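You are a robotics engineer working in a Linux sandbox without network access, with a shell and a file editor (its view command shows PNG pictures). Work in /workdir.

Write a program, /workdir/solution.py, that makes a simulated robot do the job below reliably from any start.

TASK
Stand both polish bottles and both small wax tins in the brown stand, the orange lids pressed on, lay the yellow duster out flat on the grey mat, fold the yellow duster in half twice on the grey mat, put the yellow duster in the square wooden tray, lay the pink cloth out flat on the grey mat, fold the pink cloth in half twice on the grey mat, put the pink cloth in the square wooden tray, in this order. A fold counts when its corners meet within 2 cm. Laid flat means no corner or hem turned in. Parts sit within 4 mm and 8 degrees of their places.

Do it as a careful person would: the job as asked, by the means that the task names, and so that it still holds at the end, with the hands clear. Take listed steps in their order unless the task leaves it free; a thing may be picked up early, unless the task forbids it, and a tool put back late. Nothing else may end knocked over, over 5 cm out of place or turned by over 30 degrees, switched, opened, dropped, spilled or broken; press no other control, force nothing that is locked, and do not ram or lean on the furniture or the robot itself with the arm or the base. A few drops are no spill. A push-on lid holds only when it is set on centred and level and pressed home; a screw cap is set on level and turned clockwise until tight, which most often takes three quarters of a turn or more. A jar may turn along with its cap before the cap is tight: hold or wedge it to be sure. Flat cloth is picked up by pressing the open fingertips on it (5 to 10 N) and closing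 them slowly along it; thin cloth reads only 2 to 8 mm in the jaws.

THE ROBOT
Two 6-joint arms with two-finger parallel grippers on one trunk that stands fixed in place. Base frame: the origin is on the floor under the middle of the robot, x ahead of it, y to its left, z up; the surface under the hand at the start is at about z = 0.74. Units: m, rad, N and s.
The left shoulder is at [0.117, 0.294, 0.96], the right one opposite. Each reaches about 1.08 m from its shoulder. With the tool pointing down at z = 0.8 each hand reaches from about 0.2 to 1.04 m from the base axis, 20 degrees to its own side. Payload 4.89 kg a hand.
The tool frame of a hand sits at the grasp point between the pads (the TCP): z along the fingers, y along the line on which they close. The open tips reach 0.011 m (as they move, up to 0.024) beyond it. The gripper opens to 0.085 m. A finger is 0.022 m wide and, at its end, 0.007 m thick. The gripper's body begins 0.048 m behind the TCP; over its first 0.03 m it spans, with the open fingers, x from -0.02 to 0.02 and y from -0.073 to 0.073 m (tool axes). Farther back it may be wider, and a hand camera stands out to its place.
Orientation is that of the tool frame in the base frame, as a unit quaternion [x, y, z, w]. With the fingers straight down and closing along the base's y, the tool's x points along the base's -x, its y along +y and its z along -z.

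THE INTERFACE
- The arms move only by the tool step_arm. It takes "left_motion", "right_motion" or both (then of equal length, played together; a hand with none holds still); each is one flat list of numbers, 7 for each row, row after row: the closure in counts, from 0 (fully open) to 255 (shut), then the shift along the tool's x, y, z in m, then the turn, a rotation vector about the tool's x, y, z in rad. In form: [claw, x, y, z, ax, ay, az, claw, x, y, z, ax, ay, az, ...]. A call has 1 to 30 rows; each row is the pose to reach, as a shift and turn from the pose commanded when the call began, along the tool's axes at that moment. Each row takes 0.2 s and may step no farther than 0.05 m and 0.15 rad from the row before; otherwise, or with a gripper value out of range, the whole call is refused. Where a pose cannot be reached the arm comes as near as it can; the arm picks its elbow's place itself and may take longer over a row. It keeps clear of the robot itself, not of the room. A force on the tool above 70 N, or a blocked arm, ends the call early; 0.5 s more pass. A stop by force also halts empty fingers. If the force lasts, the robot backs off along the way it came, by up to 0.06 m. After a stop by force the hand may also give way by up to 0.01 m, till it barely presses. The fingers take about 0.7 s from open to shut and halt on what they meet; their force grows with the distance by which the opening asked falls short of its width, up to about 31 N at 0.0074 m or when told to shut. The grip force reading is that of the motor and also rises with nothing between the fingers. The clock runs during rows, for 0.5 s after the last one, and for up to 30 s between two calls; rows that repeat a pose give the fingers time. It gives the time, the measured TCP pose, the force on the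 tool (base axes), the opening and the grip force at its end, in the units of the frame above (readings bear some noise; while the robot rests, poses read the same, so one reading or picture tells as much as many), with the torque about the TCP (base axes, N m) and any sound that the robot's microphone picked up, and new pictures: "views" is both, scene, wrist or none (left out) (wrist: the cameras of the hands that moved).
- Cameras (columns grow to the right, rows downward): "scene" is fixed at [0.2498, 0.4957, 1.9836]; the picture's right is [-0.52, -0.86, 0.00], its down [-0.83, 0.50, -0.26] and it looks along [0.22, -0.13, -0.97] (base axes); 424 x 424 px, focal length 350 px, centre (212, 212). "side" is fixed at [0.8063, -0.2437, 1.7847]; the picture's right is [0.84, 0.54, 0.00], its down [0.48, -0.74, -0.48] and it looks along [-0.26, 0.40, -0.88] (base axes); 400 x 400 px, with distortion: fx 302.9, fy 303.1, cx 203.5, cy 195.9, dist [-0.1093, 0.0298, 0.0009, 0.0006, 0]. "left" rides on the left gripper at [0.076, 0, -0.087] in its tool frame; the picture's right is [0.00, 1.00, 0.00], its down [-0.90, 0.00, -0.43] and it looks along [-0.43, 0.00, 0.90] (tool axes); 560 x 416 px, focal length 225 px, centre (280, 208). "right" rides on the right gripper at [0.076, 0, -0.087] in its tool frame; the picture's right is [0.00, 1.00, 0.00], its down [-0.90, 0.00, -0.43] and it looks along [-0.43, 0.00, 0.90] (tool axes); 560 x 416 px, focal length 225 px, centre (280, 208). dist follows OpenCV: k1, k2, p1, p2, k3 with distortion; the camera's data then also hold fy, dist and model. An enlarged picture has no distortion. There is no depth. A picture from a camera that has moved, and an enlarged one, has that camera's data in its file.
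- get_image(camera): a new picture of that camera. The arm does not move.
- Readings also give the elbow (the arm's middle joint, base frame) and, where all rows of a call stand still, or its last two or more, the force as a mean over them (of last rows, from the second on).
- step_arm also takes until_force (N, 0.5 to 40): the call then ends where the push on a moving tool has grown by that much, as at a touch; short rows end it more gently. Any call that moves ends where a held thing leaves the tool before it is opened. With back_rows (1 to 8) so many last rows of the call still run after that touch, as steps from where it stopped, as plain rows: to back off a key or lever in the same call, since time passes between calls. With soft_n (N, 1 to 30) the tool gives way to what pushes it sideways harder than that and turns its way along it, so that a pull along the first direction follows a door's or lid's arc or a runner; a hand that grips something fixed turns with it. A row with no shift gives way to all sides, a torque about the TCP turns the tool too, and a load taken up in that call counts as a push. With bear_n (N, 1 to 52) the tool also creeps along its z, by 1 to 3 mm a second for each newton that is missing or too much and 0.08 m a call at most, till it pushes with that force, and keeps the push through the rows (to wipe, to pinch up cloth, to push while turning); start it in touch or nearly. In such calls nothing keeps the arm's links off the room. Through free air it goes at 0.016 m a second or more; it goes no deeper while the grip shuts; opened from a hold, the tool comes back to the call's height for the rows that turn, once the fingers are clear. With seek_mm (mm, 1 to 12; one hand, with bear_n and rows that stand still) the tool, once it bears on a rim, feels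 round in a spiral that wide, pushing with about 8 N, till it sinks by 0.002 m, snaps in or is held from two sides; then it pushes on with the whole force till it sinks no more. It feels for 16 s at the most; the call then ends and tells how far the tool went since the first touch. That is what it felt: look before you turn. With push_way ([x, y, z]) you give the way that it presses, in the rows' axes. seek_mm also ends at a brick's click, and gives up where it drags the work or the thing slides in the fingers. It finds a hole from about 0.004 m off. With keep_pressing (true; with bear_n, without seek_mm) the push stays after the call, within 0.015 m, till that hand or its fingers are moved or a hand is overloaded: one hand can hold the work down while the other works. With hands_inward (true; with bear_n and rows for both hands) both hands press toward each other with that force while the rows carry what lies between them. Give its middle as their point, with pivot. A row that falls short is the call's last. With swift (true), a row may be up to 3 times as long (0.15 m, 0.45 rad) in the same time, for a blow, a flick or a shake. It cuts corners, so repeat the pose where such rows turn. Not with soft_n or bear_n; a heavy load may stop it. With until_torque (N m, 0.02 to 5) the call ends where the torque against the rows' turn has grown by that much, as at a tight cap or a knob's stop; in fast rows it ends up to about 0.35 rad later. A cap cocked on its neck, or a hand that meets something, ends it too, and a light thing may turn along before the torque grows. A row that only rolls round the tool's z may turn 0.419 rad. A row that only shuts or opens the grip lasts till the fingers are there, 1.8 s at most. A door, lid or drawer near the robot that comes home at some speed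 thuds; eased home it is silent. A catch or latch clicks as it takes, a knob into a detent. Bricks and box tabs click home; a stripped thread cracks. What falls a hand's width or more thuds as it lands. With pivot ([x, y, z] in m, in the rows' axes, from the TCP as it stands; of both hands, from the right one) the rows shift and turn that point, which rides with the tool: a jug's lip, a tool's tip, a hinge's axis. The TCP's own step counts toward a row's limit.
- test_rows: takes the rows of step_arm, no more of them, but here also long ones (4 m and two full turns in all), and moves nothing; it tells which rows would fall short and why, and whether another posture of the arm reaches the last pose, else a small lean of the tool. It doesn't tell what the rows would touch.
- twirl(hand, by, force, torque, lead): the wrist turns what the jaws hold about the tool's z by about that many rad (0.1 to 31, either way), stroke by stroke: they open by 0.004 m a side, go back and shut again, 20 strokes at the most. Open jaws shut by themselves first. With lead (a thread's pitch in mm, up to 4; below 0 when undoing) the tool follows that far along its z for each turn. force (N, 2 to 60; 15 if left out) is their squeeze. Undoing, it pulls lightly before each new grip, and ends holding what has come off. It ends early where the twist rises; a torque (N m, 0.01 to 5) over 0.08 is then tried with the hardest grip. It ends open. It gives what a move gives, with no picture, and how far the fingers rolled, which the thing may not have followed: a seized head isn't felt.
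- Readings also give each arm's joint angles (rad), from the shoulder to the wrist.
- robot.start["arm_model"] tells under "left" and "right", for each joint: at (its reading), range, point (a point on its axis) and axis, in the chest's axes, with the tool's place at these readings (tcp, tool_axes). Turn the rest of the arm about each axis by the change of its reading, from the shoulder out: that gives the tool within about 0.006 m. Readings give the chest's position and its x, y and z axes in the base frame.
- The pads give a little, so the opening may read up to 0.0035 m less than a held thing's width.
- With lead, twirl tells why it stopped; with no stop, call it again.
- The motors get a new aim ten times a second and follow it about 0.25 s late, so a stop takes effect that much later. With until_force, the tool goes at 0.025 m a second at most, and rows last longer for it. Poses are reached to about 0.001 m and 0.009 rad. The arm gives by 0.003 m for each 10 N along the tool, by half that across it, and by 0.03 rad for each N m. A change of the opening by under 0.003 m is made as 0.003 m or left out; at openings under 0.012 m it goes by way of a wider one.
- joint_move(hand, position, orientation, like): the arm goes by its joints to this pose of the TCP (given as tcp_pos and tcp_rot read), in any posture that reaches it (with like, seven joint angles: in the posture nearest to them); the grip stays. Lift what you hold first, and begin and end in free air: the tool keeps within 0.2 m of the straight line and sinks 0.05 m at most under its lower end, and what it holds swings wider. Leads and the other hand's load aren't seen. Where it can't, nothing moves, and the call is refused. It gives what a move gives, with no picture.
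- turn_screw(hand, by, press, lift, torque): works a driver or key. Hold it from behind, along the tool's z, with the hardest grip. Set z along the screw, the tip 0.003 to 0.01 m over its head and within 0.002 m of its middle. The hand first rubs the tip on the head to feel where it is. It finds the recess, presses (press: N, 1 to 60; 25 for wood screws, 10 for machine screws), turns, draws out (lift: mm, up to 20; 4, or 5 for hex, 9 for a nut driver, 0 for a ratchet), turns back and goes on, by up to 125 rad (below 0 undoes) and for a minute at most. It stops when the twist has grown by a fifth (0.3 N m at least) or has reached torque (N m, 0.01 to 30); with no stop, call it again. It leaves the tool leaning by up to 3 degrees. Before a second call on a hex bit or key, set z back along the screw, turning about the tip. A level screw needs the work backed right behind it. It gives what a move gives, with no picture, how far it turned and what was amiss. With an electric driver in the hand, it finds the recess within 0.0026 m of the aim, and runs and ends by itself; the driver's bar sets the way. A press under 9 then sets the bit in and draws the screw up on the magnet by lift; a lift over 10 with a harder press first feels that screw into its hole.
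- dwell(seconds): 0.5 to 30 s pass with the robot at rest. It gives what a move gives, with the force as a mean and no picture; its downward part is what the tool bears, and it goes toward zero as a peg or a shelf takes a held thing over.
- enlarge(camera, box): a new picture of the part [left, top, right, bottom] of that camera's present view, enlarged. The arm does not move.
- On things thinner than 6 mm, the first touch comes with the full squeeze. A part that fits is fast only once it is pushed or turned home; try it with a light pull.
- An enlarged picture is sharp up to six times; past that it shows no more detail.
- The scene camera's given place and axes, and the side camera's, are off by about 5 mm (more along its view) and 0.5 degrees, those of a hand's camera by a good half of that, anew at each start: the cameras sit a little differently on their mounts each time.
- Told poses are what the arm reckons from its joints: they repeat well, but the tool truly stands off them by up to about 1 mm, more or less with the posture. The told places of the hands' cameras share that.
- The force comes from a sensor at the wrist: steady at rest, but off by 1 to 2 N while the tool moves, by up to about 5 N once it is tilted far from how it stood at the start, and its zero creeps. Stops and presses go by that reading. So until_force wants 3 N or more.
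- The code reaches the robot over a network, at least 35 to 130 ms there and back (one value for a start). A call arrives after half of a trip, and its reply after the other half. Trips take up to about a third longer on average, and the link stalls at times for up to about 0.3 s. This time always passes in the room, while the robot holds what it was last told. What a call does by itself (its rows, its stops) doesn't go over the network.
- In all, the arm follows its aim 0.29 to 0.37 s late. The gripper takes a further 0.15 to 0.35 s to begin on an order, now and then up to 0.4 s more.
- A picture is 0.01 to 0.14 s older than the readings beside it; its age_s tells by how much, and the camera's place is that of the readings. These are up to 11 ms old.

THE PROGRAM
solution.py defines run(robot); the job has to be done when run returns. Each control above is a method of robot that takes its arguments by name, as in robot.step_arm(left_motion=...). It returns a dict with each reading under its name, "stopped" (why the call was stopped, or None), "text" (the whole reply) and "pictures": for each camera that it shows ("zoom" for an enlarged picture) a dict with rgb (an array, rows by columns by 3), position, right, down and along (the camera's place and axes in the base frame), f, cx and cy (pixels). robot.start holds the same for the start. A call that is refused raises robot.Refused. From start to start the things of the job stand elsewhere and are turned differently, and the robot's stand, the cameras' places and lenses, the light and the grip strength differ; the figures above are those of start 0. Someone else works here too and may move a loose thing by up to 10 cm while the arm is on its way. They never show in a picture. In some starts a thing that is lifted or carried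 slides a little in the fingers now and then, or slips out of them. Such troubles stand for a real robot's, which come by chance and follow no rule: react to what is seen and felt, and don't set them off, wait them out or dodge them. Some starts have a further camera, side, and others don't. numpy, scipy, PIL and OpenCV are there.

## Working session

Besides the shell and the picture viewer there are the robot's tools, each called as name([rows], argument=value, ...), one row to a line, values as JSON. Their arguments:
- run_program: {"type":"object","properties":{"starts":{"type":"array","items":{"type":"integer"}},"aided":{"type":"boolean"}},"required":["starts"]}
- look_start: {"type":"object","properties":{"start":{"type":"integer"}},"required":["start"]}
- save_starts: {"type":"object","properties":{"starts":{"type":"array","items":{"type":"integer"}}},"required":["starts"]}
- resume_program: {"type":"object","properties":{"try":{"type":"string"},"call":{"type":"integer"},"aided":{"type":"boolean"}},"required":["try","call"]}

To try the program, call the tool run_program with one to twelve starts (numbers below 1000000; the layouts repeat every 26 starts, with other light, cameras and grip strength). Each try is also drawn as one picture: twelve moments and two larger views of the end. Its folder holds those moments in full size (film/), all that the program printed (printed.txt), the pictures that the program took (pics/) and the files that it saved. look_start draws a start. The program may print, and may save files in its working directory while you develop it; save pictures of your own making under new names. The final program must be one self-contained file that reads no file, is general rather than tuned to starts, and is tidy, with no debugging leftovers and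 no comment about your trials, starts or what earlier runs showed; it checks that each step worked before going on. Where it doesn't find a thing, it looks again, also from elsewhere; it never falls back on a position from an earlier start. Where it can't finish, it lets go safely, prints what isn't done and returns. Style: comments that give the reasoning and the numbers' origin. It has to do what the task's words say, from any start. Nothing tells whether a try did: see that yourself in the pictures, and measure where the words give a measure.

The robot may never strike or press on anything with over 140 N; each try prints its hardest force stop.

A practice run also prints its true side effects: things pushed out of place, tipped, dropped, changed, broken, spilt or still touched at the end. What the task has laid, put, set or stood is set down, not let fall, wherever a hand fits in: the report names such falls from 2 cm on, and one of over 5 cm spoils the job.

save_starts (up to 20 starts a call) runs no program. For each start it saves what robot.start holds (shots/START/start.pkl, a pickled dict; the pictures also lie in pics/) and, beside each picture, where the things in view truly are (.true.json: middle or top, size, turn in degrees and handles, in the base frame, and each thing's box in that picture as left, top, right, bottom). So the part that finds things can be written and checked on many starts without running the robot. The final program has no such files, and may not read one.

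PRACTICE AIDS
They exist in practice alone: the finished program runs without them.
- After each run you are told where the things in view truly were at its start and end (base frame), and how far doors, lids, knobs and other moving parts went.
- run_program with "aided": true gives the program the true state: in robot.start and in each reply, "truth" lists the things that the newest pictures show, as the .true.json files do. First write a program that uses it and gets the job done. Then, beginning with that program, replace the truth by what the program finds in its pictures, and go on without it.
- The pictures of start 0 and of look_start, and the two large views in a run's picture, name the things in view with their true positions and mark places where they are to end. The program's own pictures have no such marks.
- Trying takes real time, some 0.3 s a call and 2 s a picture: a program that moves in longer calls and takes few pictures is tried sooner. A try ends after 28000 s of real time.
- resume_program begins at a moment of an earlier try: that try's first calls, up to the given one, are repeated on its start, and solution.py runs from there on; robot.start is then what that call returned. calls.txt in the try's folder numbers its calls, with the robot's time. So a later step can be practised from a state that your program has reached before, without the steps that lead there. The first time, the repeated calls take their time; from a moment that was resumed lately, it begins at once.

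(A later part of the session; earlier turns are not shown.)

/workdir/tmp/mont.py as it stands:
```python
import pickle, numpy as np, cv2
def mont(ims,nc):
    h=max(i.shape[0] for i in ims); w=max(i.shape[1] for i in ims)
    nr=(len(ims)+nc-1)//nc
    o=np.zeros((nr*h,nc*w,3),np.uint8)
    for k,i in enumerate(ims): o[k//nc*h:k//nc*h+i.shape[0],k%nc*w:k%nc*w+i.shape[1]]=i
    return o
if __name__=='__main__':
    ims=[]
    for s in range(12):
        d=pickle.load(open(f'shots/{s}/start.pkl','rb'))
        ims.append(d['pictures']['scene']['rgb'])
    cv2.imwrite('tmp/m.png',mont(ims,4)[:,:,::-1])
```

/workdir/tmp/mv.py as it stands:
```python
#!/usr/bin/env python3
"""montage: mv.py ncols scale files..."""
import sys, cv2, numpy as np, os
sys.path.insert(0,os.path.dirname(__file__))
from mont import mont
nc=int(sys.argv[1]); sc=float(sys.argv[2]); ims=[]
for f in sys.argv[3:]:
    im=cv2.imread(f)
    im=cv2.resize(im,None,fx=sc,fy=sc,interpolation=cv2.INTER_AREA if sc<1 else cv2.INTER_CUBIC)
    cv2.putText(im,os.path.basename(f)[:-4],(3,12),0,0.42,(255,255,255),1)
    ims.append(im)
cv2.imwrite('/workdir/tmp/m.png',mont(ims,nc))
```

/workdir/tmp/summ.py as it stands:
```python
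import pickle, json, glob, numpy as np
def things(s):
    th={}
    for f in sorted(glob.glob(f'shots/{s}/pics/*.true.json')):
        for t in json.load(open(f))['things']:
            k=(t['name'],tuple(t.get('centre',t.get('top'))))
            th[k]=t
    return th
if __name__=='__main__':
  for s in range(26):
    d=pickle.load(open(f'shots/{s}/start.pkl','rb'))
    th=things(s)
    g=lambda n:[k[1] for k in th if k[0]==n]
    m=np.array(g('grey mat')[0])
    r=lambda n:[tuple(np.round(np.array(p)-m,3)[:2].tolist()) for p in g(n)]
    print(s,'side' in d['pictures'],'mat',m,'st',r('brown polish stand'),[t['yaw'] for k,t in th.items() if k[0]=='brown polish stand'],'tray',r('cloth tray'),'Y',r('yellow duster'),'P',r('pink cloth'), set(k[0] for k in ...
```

resume_program(try="064_start157", call=146, aided=true)

```text
start 157: the program ran to its end; ended at 311 s after 25 calls; force stops 0; side effects: none; picture: runs/071_start157/film.png
truly, at the start (base frame, m): small wax tin middle [0.49, -0.154, 0.758], turned -113.0 degrees; polish bottle middle [0.591, -0.221, 0.783], turned 154.0 degrees; small wax tin middle [0.478, -0.073, 0.758], turned -165.0 degrees; polish bottle middle [0.575, -0.33, 0.783], turned -5.0 degrees; orange tin lid middle [0.567, -0.112, 0.747], turned -169.0 degrees; orange tin lid middle [0.643, -0.133, 0.747], turned -80.0 degrees; yellow duster middle [0.531, 0.687, 0.758], its own corners [[0.51, 0.57, 0.741], [0.57, 0.651, 0.741], [0.497, 0.799, 0.749], [0.545, 0.599, 0.75]], 20% lying open; grey mat top [0.755, 0.205, 0.742], turned -90.0 degrees; cloth tray top [0.936, -0.217, 0.747], turned -91.0 degrees; pink cloth middle [0.806, 0.578, 0.761], its own corners [[0.834, 0.679, 0.741], [0.806, 0.602,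 0.741], [0.798, 0.528, 0.781], [0.788, 0.659, 0.742]], 24% lying open; brown polish stand middle [0.74, -0.206, 0.755], turned -90.0 degrees
truly, at the end (base frame, m): small wax tin middle [0.49, -0.154, 0.758], turned -113.0 degrees; polish bottle middle [0.591, -0.221, 0.783], turned 154.0 degrees; small wax tin middle [0.478, -0.073, 0.758], turned -165.0 degrees; polish bottle middle [0.575, -0.33, 0.783], turned -5.0 degrees; orange tin lid middle [0.567, -0.112, 0.747], turned -169.0 degrees; orange tin lid middle [0.643, -0.133, 0.747], turned -80.0 degrees; yellow duster middle [0.573, 0.067, 0.747], its own corners [[0.641, -0.011, 0.756], [0.635, -0.008, 0.743], [0.628, -0.013, 0.744], [0.626, -0.015, 0.753]], 27% lying open; grey mat top [0.755, 0.205, 0.742], turned -90.0 degrees; cloth tray top [0.936, -0.217, 0.747], turned -91.0 degrees; pink cloth middle [0.806, 0.578, 0.761], its own corners [[0.834, 0.679, 0.741], [0.806, 0.602, 0.741], [0.798, 0.528, 0.781], [0.788, 0.659, 0.742]], 24% lying open; brown polish stand middle [0.74, -0.206, 0.755], turned -90.0 degrees
```

```bash
cd /workdir; cat runs/071*/log.txt; python3 tmp/mv.py 4 0.9 runs/071_start157/peek* runs/071_start157/snap*
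```

```text
  plans 24 4.15
PLEAT tip 1.1 [-1.  0.] 0.01 {'left': array([-1.58, -0.  , -0.35]), 'right': array([1.56, 0.  , 0.35])}
P {'strokes': [(0.08, 0.044), (0.08, 0)], 'F': 6, 'closed': 0.03, 'open': 0.018}
    @ pressed [[-149, 19, 9], [143, 21, 5], [148, 19, 5], [-146, 14, 11]]
    @ risen [[-130, 19, 8], [125, 22, 4], [130, 21, 4], [-127, 14, 10]]
    @ pressed [[-132, 21, 8], [125, 24, 4], [130, 23, 4], [-129, 16, 11]]
    @ risen [[-88, 30, 9], [87, 26, 4], [90, 27, 5], [-83, 25, 9]]
  shut [(0.7434, 0.004), (0.7451, 0.0048)]
  lifted [(0.004, 34.0), (0.0048, 33.6)]
    @ lifted [[-84, 32, 8], [82, 24, 3], [85, 25, 4], [-77, 29, 7]]
    @ up [[-11, 24, 57], [14, 24, 65], [15, 26, 66], [-11, 25, 70]]
  laid 308.1 [0.0036, 0.0048]
    @ laid [[-95, 22, 14], [-90, 19, 1], [-83, 24, 1], [-80, 26, 9]]
END [[9, 1, 14], [3, 4, 1], [-4, -1, 2], [-6, -3, 11]] E2 18 xy 16
```

View /workdir/tmp/m.png

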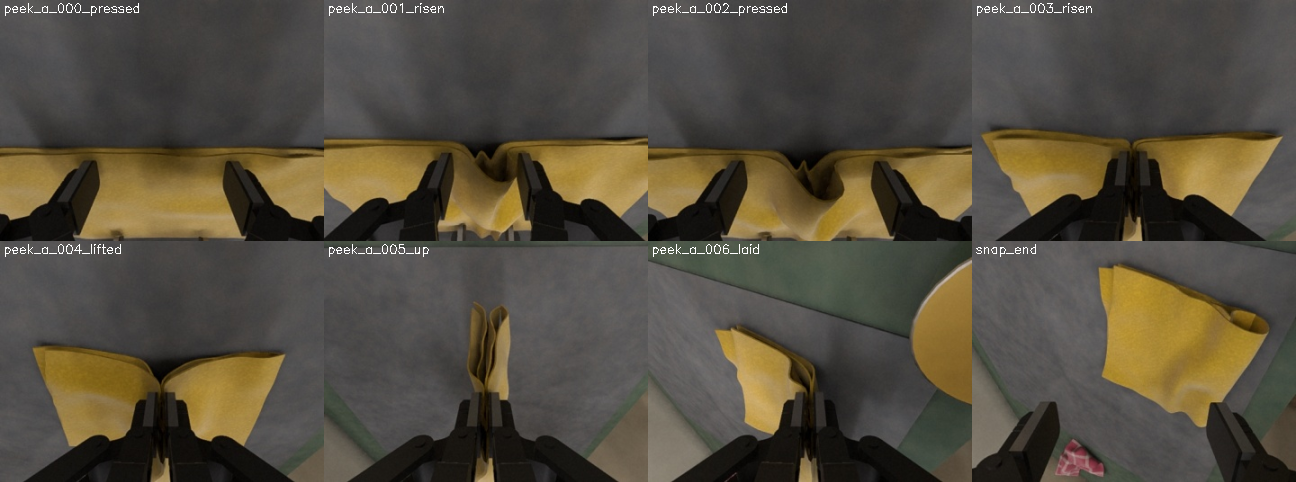

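```bash
cd /workdir; cat tmp/l2.py; python3 tmp/l2.py 063 | cut -c1-420; cat tmp/t22.py; cat tmp/fake.py
```

```text
"""compact timeline of a run"""
import sys,glob,re
for d in sorted(glob.glob('runs/%s_*'%sys.argv[1])):
    if len(sys.argv)>2 and d.split('start')[1] not in sys.argv[2:]: continue
    o=[]
    for l in open(d+'/log.txt'):
        m=re.match(r'scan (\w) (\d+) \S+ \S+ area (\S+) (?:open (\S+) e1 (\S+) e2 (\S+))?',l)
        if m:
            e='' if not m[4] else '(E2 %s)'%m[6] if int(m[6])<120 else '(E1 %s)'%m[5] if int(m[5])<60 and float(m[4])<0.6 else '%d'%(float(m[4])*100)
            o.append('%s%s:%s'%(m[1],m[2],e))
        elif re.match(r'[A-Z]{3}',l):
            w=l.split()
            o.append({'PAIR':'P'+('w' if 'True' in l else '')+('f' if 'flip' in l else ''),'ONE':'O','IRON':'i','DRAG':'D','NUDGE':'N','TROUBLE':'!'+' '.join(w[1:6])+'!'}.get(w[0],w[0]))
    print(d[-3:],' '.join(o))
130 PARTSFAILED CLOTH y1:23 O y2:30 P !a pinch caught too little! y3:31 Pf y4:44 P y5:78 P y6:88 D y7:93 D y8:95 D y9:95 D y10:94 i i y11:94 D y12:98 FOLD1 y13:(E1 12) SHIFT y14:(E1 22) SHIFT y15:(E1 23) FOLD2 y16:33 UNFOLD O y17:60 P FAILED
132 PARTSFAILED CLOTH y1:24 O y2:28 N y3:36 Pf y4:34 O y5:55 N y6:63 Pw y7:99 D y8:100 i y9:100 FOLD1 y10:(E1 16) FOLD2 y11:(E2 37) UNFOLD O y12:27 N y13:28 O y14:40 N y15:39 P y16:82 D y17:86 i i i i FAILED
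133 PARTSFAILED CLOTH y1:19 O y2:35 Pf y3:60 Pw y4:97 D y5:97 FOLD1 y6:(E1 13) SHIFT y7:(E1 13) SHIFT y8:(E1 15) UNFOLD O y9:(E1 51) P y10:41 P y11:96 D y12:98 D y13:98 i y14:98 Pw y15:98 D y16:99 i y17:99 Pf y18:97 D y19:98 i FAILED
134 PARTSFAILED CLOTH y1:19 O y2:28 P y3:80 D y4:96 D y5:97 D y6:98 FOLD1 y7:(E1 15) SHIFT y8:(E1 15) FOLD2 y9:(E2 29) SHIFT y10:(E2 29) !the way to the tray! y11:(E2 29) !the way to the tray! y12:(E2 29) !the way to the tray! y13:(E2 29) !the way to the tray! y14:(E2 29) !the way to the tray! y15:(E2 29) !the way to the tray! y16:(E2 29) !the way to the tray! y17:(E2 29) !the way to the tray! y18:(E2 29) !the way to
135 PARTSFAILED CLOTH y1:21 O y2:52 Pf y3:74 Pw y4:99 FOLD1 y5:(E1 8) FOLD2 y6:(E2 24) SHIFT y7:(E2 25) UNFOLD O y8:27 N y9:28 P y10:49 N y11:51 P y12:91 D y13:98 FOLD1 y14:(E1 34) FOLD2 y15:(E2 31) SHIFT FAILED
137 PARTSFAILED CLOTH y1:18 O y2:26 P y3:37 P y4:39 Pw y5:76 P y6:99 D y7:100 FOLD1 y8:(E1 15) FOLD2 y9:(E2 48) SHIFT y10:(E2 44) STOW y11:(E2 46) DONE CLOTH p1:24 O p2:37 P !a pinch caught too little! p3:40 P FAILED
138 PARTSFAILED CLOTH y1:19 O y2:26 N y3:25 O y4:31 Pf y5:41 N y6:40 O !a pinch caught too little! y7:42 O y8:42 P y9:84 D y10:84 i i i i y11:87 D y12:88 i i y13:97 D y14:99 N y15:99 FOLD1 y16:(E1 15) FOLD2 y17:(E2 31) SHIFT FAILED
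139 PARTSFAILED CLOTH y1:19 O y2:17 O y3:37 Pf y4:82 Pw y5:97 FOLD1 y6:(E1 15) FOLD2 y7:(E2 34) SHIFT y8:(E2 35) STOW !a pinch caught too little! y9:(E2 31) STOW !a pinch caught too little! y10:(E2 29) UNFOLD O y11:50 P y12:53 P y13:96 D FAILED
148 PARTSFAILED CLOTH y1:18 O y2:(E1 48) N y3:30 P y4:42 P y5:81 D y6:98 D y7:98 FOLD1 y8:(E1 27) FOLD2 !a pinch caught too little! y9:(E1 26) FOLD2 !a pinch caught too little! y10:(E1 27) FOLD2 y11:(E2 56) UNFOLD O y12:32 P y13:90 D y14:88 i i i i y15:87 D y16:94 D y17:98 D y18:98 i FAILED
149 PARTSFAILED CLOTH y1:17 O y2:51 P y3:74 Pw y4:99 FOLD1 y5:(E1 15) UNFOLD y6:48 N y7:48 Pw y8:51 Pw y9:88 D y10:98 FOLD1 y11:(E1 9) FOLD2 y12:(E2 25) SHIFT y13:(E2 27) UNFOLD O y14:(E1 29) P FAILED
153 PARTSFAILED CLOTH y1:18 O !a pinch caught too little! y2:18 O y3:50 P y4:90 D y5:98 FOLD1 y6:(E1 16) FOLD2 y7:(E2 102) UNFOLD O y8:41 P y9:96 D y10:97 D y11:97 D y12:98 FOLD1 y13:(E1 26) FOLD2 y14:34 UNFOLD O y15:32 Pf !a pinch caught too little! y16:31 O FAILED
157 PARTSFAILED CLOTH y1:20 O y2:34 P y3:64 Pw y4:100 FOLD1 y5:(E1 16) FOLD2 y6:(E2 33) SHIFT y7:(E2 32) STOW y8:(E2 31) DONE CLOTH p1:24 O p2:28 P p3:40 N p4:42 P p5:69 P p6:96 D p7:99 D FAILED
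from fake import *
import traceback
out=[]
sol.note=lambda *a: out.append(' '.join(map(str,a))) if not str(a[0]).startswith(('  bear','  shut','  lifted','  laid','  ironed','  stretch','  !!','  plans')) else None
class P: pass
Hands.peek=lambda *a: None
cv2.imwrite=lambda *a: None
def fc(self,hand,near,outward):
    self.sight=Grid(near,0.06,0.001),np.zeros((120,120,3),'u1'); return near+[0.004,-0.005]
Cloth.free_corner=fc
V['tag']='x'
for s in map(int,sys.argv[1:]):
    mat=matof(s); print('==',s,mat)
    for rep in range(2):
        rig=rig_for(mat); tray=Tray(rig); tray.middle,tray.along=mat+[0.2,-0.42],way(1.5+0.14*rep)
        tray.find=lambda: rig.travel({LEFT: rig.park(LEFT), RIGHT: rig.vantage(RIGHT, tray.middle, 0.42, heading(RIGHT, tray.middle))}, JAW, hold=2)
        rig.truth=[]
        h=Hands(rig); h.chance=np.random.default_rng(s)
        c=Cloth(rig,h,tray,PINK); out.clear(); T=time.time()
        try:
            sc=synth(c.site,0.292,0.313,0.05+rep*np.pi/2)
            c.fold_once(sc)
            if c.open_side is None: raise Trouble('no fold1')
            w=0.158 if float(out[-1].split()[2] if out[-1].startswith('FOLD1') else [o for o in out if o.startswith('FOLD1')][0].split()[2])<0.24 else 0.147
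            y=bearing(c.open_side); sc=synth(c.place,w,0.293 if w>0.15 else 0.313,y); out.append(str((c.place-mat).round(2)))
            c.fold_again(sc)
            if not c.ridge_side.any():
                sc=synth(c.place,w,0.293 if w>0.15 else 0.313,bearing(c.open_side)); c.fold_again(sc)
            sc=synth(c.place,0.148,0.158,bearing(c.ridge_side))
            out.append('%s %s'%(c.on_mat(sc.outline),(c.place-mat).round(2)))
            c.stow(sc)
            sc=synth(c.place,0.148,0.158,bearing(c.ridge_side))
            c.stow(sc)
        except Trouble as e: out.append('TROUBLE %s'%e)
        except Exception: traceback.print_exc()
        print('  ',' | '.join(x.strip().replace('array','').replace(' ','') for x in out),'%.1fs'%(time.time()-T))
import sys,pickle,time,glob; sys.path.insert(0,'tmp')
from sol import *
import sol
from summ import things
class FakeRobot:
    class Refused(Exception): pass
    def __init__(s):
        s.p={LEFT:np.array([0.45,0.5,1.05]),RIGHT:np.array([0.5,-0.3,1.05])}
        s.R={h:DOWN.copy() for h in HANDS}; s.yaw={h:0.0 for h in HANDS}; s.g={h:JAW for h in HANDS}; s.t=0; s.calls=0; s.trace=[]
        s.start=s.read(None)
    def read(s,stopped):
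        d=dict(time=round(s.t,1),text='',stopped=stopped)
        for h in HANDS:
            d[h+'_tcp_pos']=list(s.p[h]); d[h+'_tcp_rot']=list(Rotation.from_matrix(s.R[h]).as_quat())
            d[h+'_wrist_force']=[0,0,0]; d[h+'_finger_gap']=max(s.g[h],0.004); d[h+'_grip_force']=0
            d[h+'_joint angles']=[0]*6+[SIDE[h]*(s.yaw[h]-heading(h,s.p[h]))]
        return d
    def step_arm(s,left_motion=None,right_motion=None,until_force=None,bear_n=None,**o):
        m={h:np.reshape(x,(-1,7)) for h,x in ((LEFT,left_motion),(RIGHT,right_motion)) if x is not None}
        n={len(x) for x in m.values()}; assert len(n)==1 and max(n)<=30
        p0={h:s.p[h].copy() for h in m}; R0={h:s.R[h].copy() for h in m}
        s.calls+=1; s.t+=0.6
        for i in range(max(n)):
            s.t+=0.2
            for h,rows in m.items():
                p=p0[h]+R0[h]@rows[i,1:4]; R=R0[h]@Rotation.from_rotvec(rows[i,4:]).as_matrix()
                if dist(p,s.p[h])>0.05 or Rotation.from_matrix(R@s.R[h].T).magnitude()>0.15: raise s.Refused('step too long %s %s'%(dist(p,s.p[h]),Rotation.from_matrix(R@s.R[h].T).magnitude()))
                s.yaw[h]+=wrap(bearing(-R[:2,0])-s.yaw[h]); s.p[h]=p; s.R[h]=R; s.g[h]=JAW*(1-rows[i,0]/255)
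                s.trace.append((h,p.copy(),s.yaw[h],s.g[h]))
            if until_force and any((s.p[h]+s.R[h][:,2]*tip_reach(s.g[h]))[2]<MAT_Z+0.002 for h in m): return s.read('the force has changed by as much as was asked')
        return s.read(None)
def load(f,shift=None):
    d=pickle.load(open(f'runs/{f}.pkl','rb')); fab=YELLOW if d['name'][0]=='y' else PINK
    views=[dict(p) for p in d['views']]; c=np.array(d['centre'])
    if shift is not None:
        for p in views: p['position']=np.array(p['position'])+np.r_[shift,0]
        c=c+shift
    return Scan([View(p,d['mount']) for p in views],d['grey'],fab,c,d.get('half',0.26),d.get('floor',MAT_Z)),d
def matof(s): return np.array([k[1] for k in things(s) if k[0]=='grey mat'][0][:2])
def rig_for(mat):
    rig=Rig(FakeRobot()); rig.mat=mat; rig.corner=mat+WALLS
    st=mat+[-0.015,-0.411]
    rig.keep_clear_of('stand', st, way(np.pi / 2), STAND_HALF, SEAT[LID] + LID.height)
    rig.keep_clear_of('bottles', st + [0, -0.07], way(np.pi / 2), (0.05, 0.02), SEAT[BOTTLE] + BOTTLE.height)
    rig.keep_clear_of('tray', mat+[0.18,-0.415], way(np.pi/2), TRAY_HALF, TRAY_RIM)
    rig.robot.p={h:rig.park(h)[:3] for h in HANDS}; rig.robot.R={h:frames(rig.park(h))[0] for h in HANDS}; rig.robot.yaw={h:rig.park(h)[3] for h in HANDS}
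    rig.state=rig.robot.read(None)
    return rig
sol.note=lambda *a: print(*a) if not str(a[0]).startswith(('  bear','  shut','  lifted','  laid','  ironed','  stretch','  !!','  plans')) else None
Cloth.show=lambda *a: None
def synth(centre,a,b,yaw=0.0):
    sc=Scan.__new__(Scan); sc.grid=g=Grid(centre,0.26,0.001)
    d=g.points()-centre
    sc.mask,contour=largest_patch((np.abs(d@way(yaw))<a/2)&(np.abs(d@across(way(yaw)))<b/2))
    sc.height=np.where(sc.mask,0.0015,0).astype(np.float32); sc.trust=np.ones(sc.mask.shape); sc.area=a*b; sc.middle=np.array(centre)
    sc.trace(contour); sc.corners=sc.find_corners(); return sc
```

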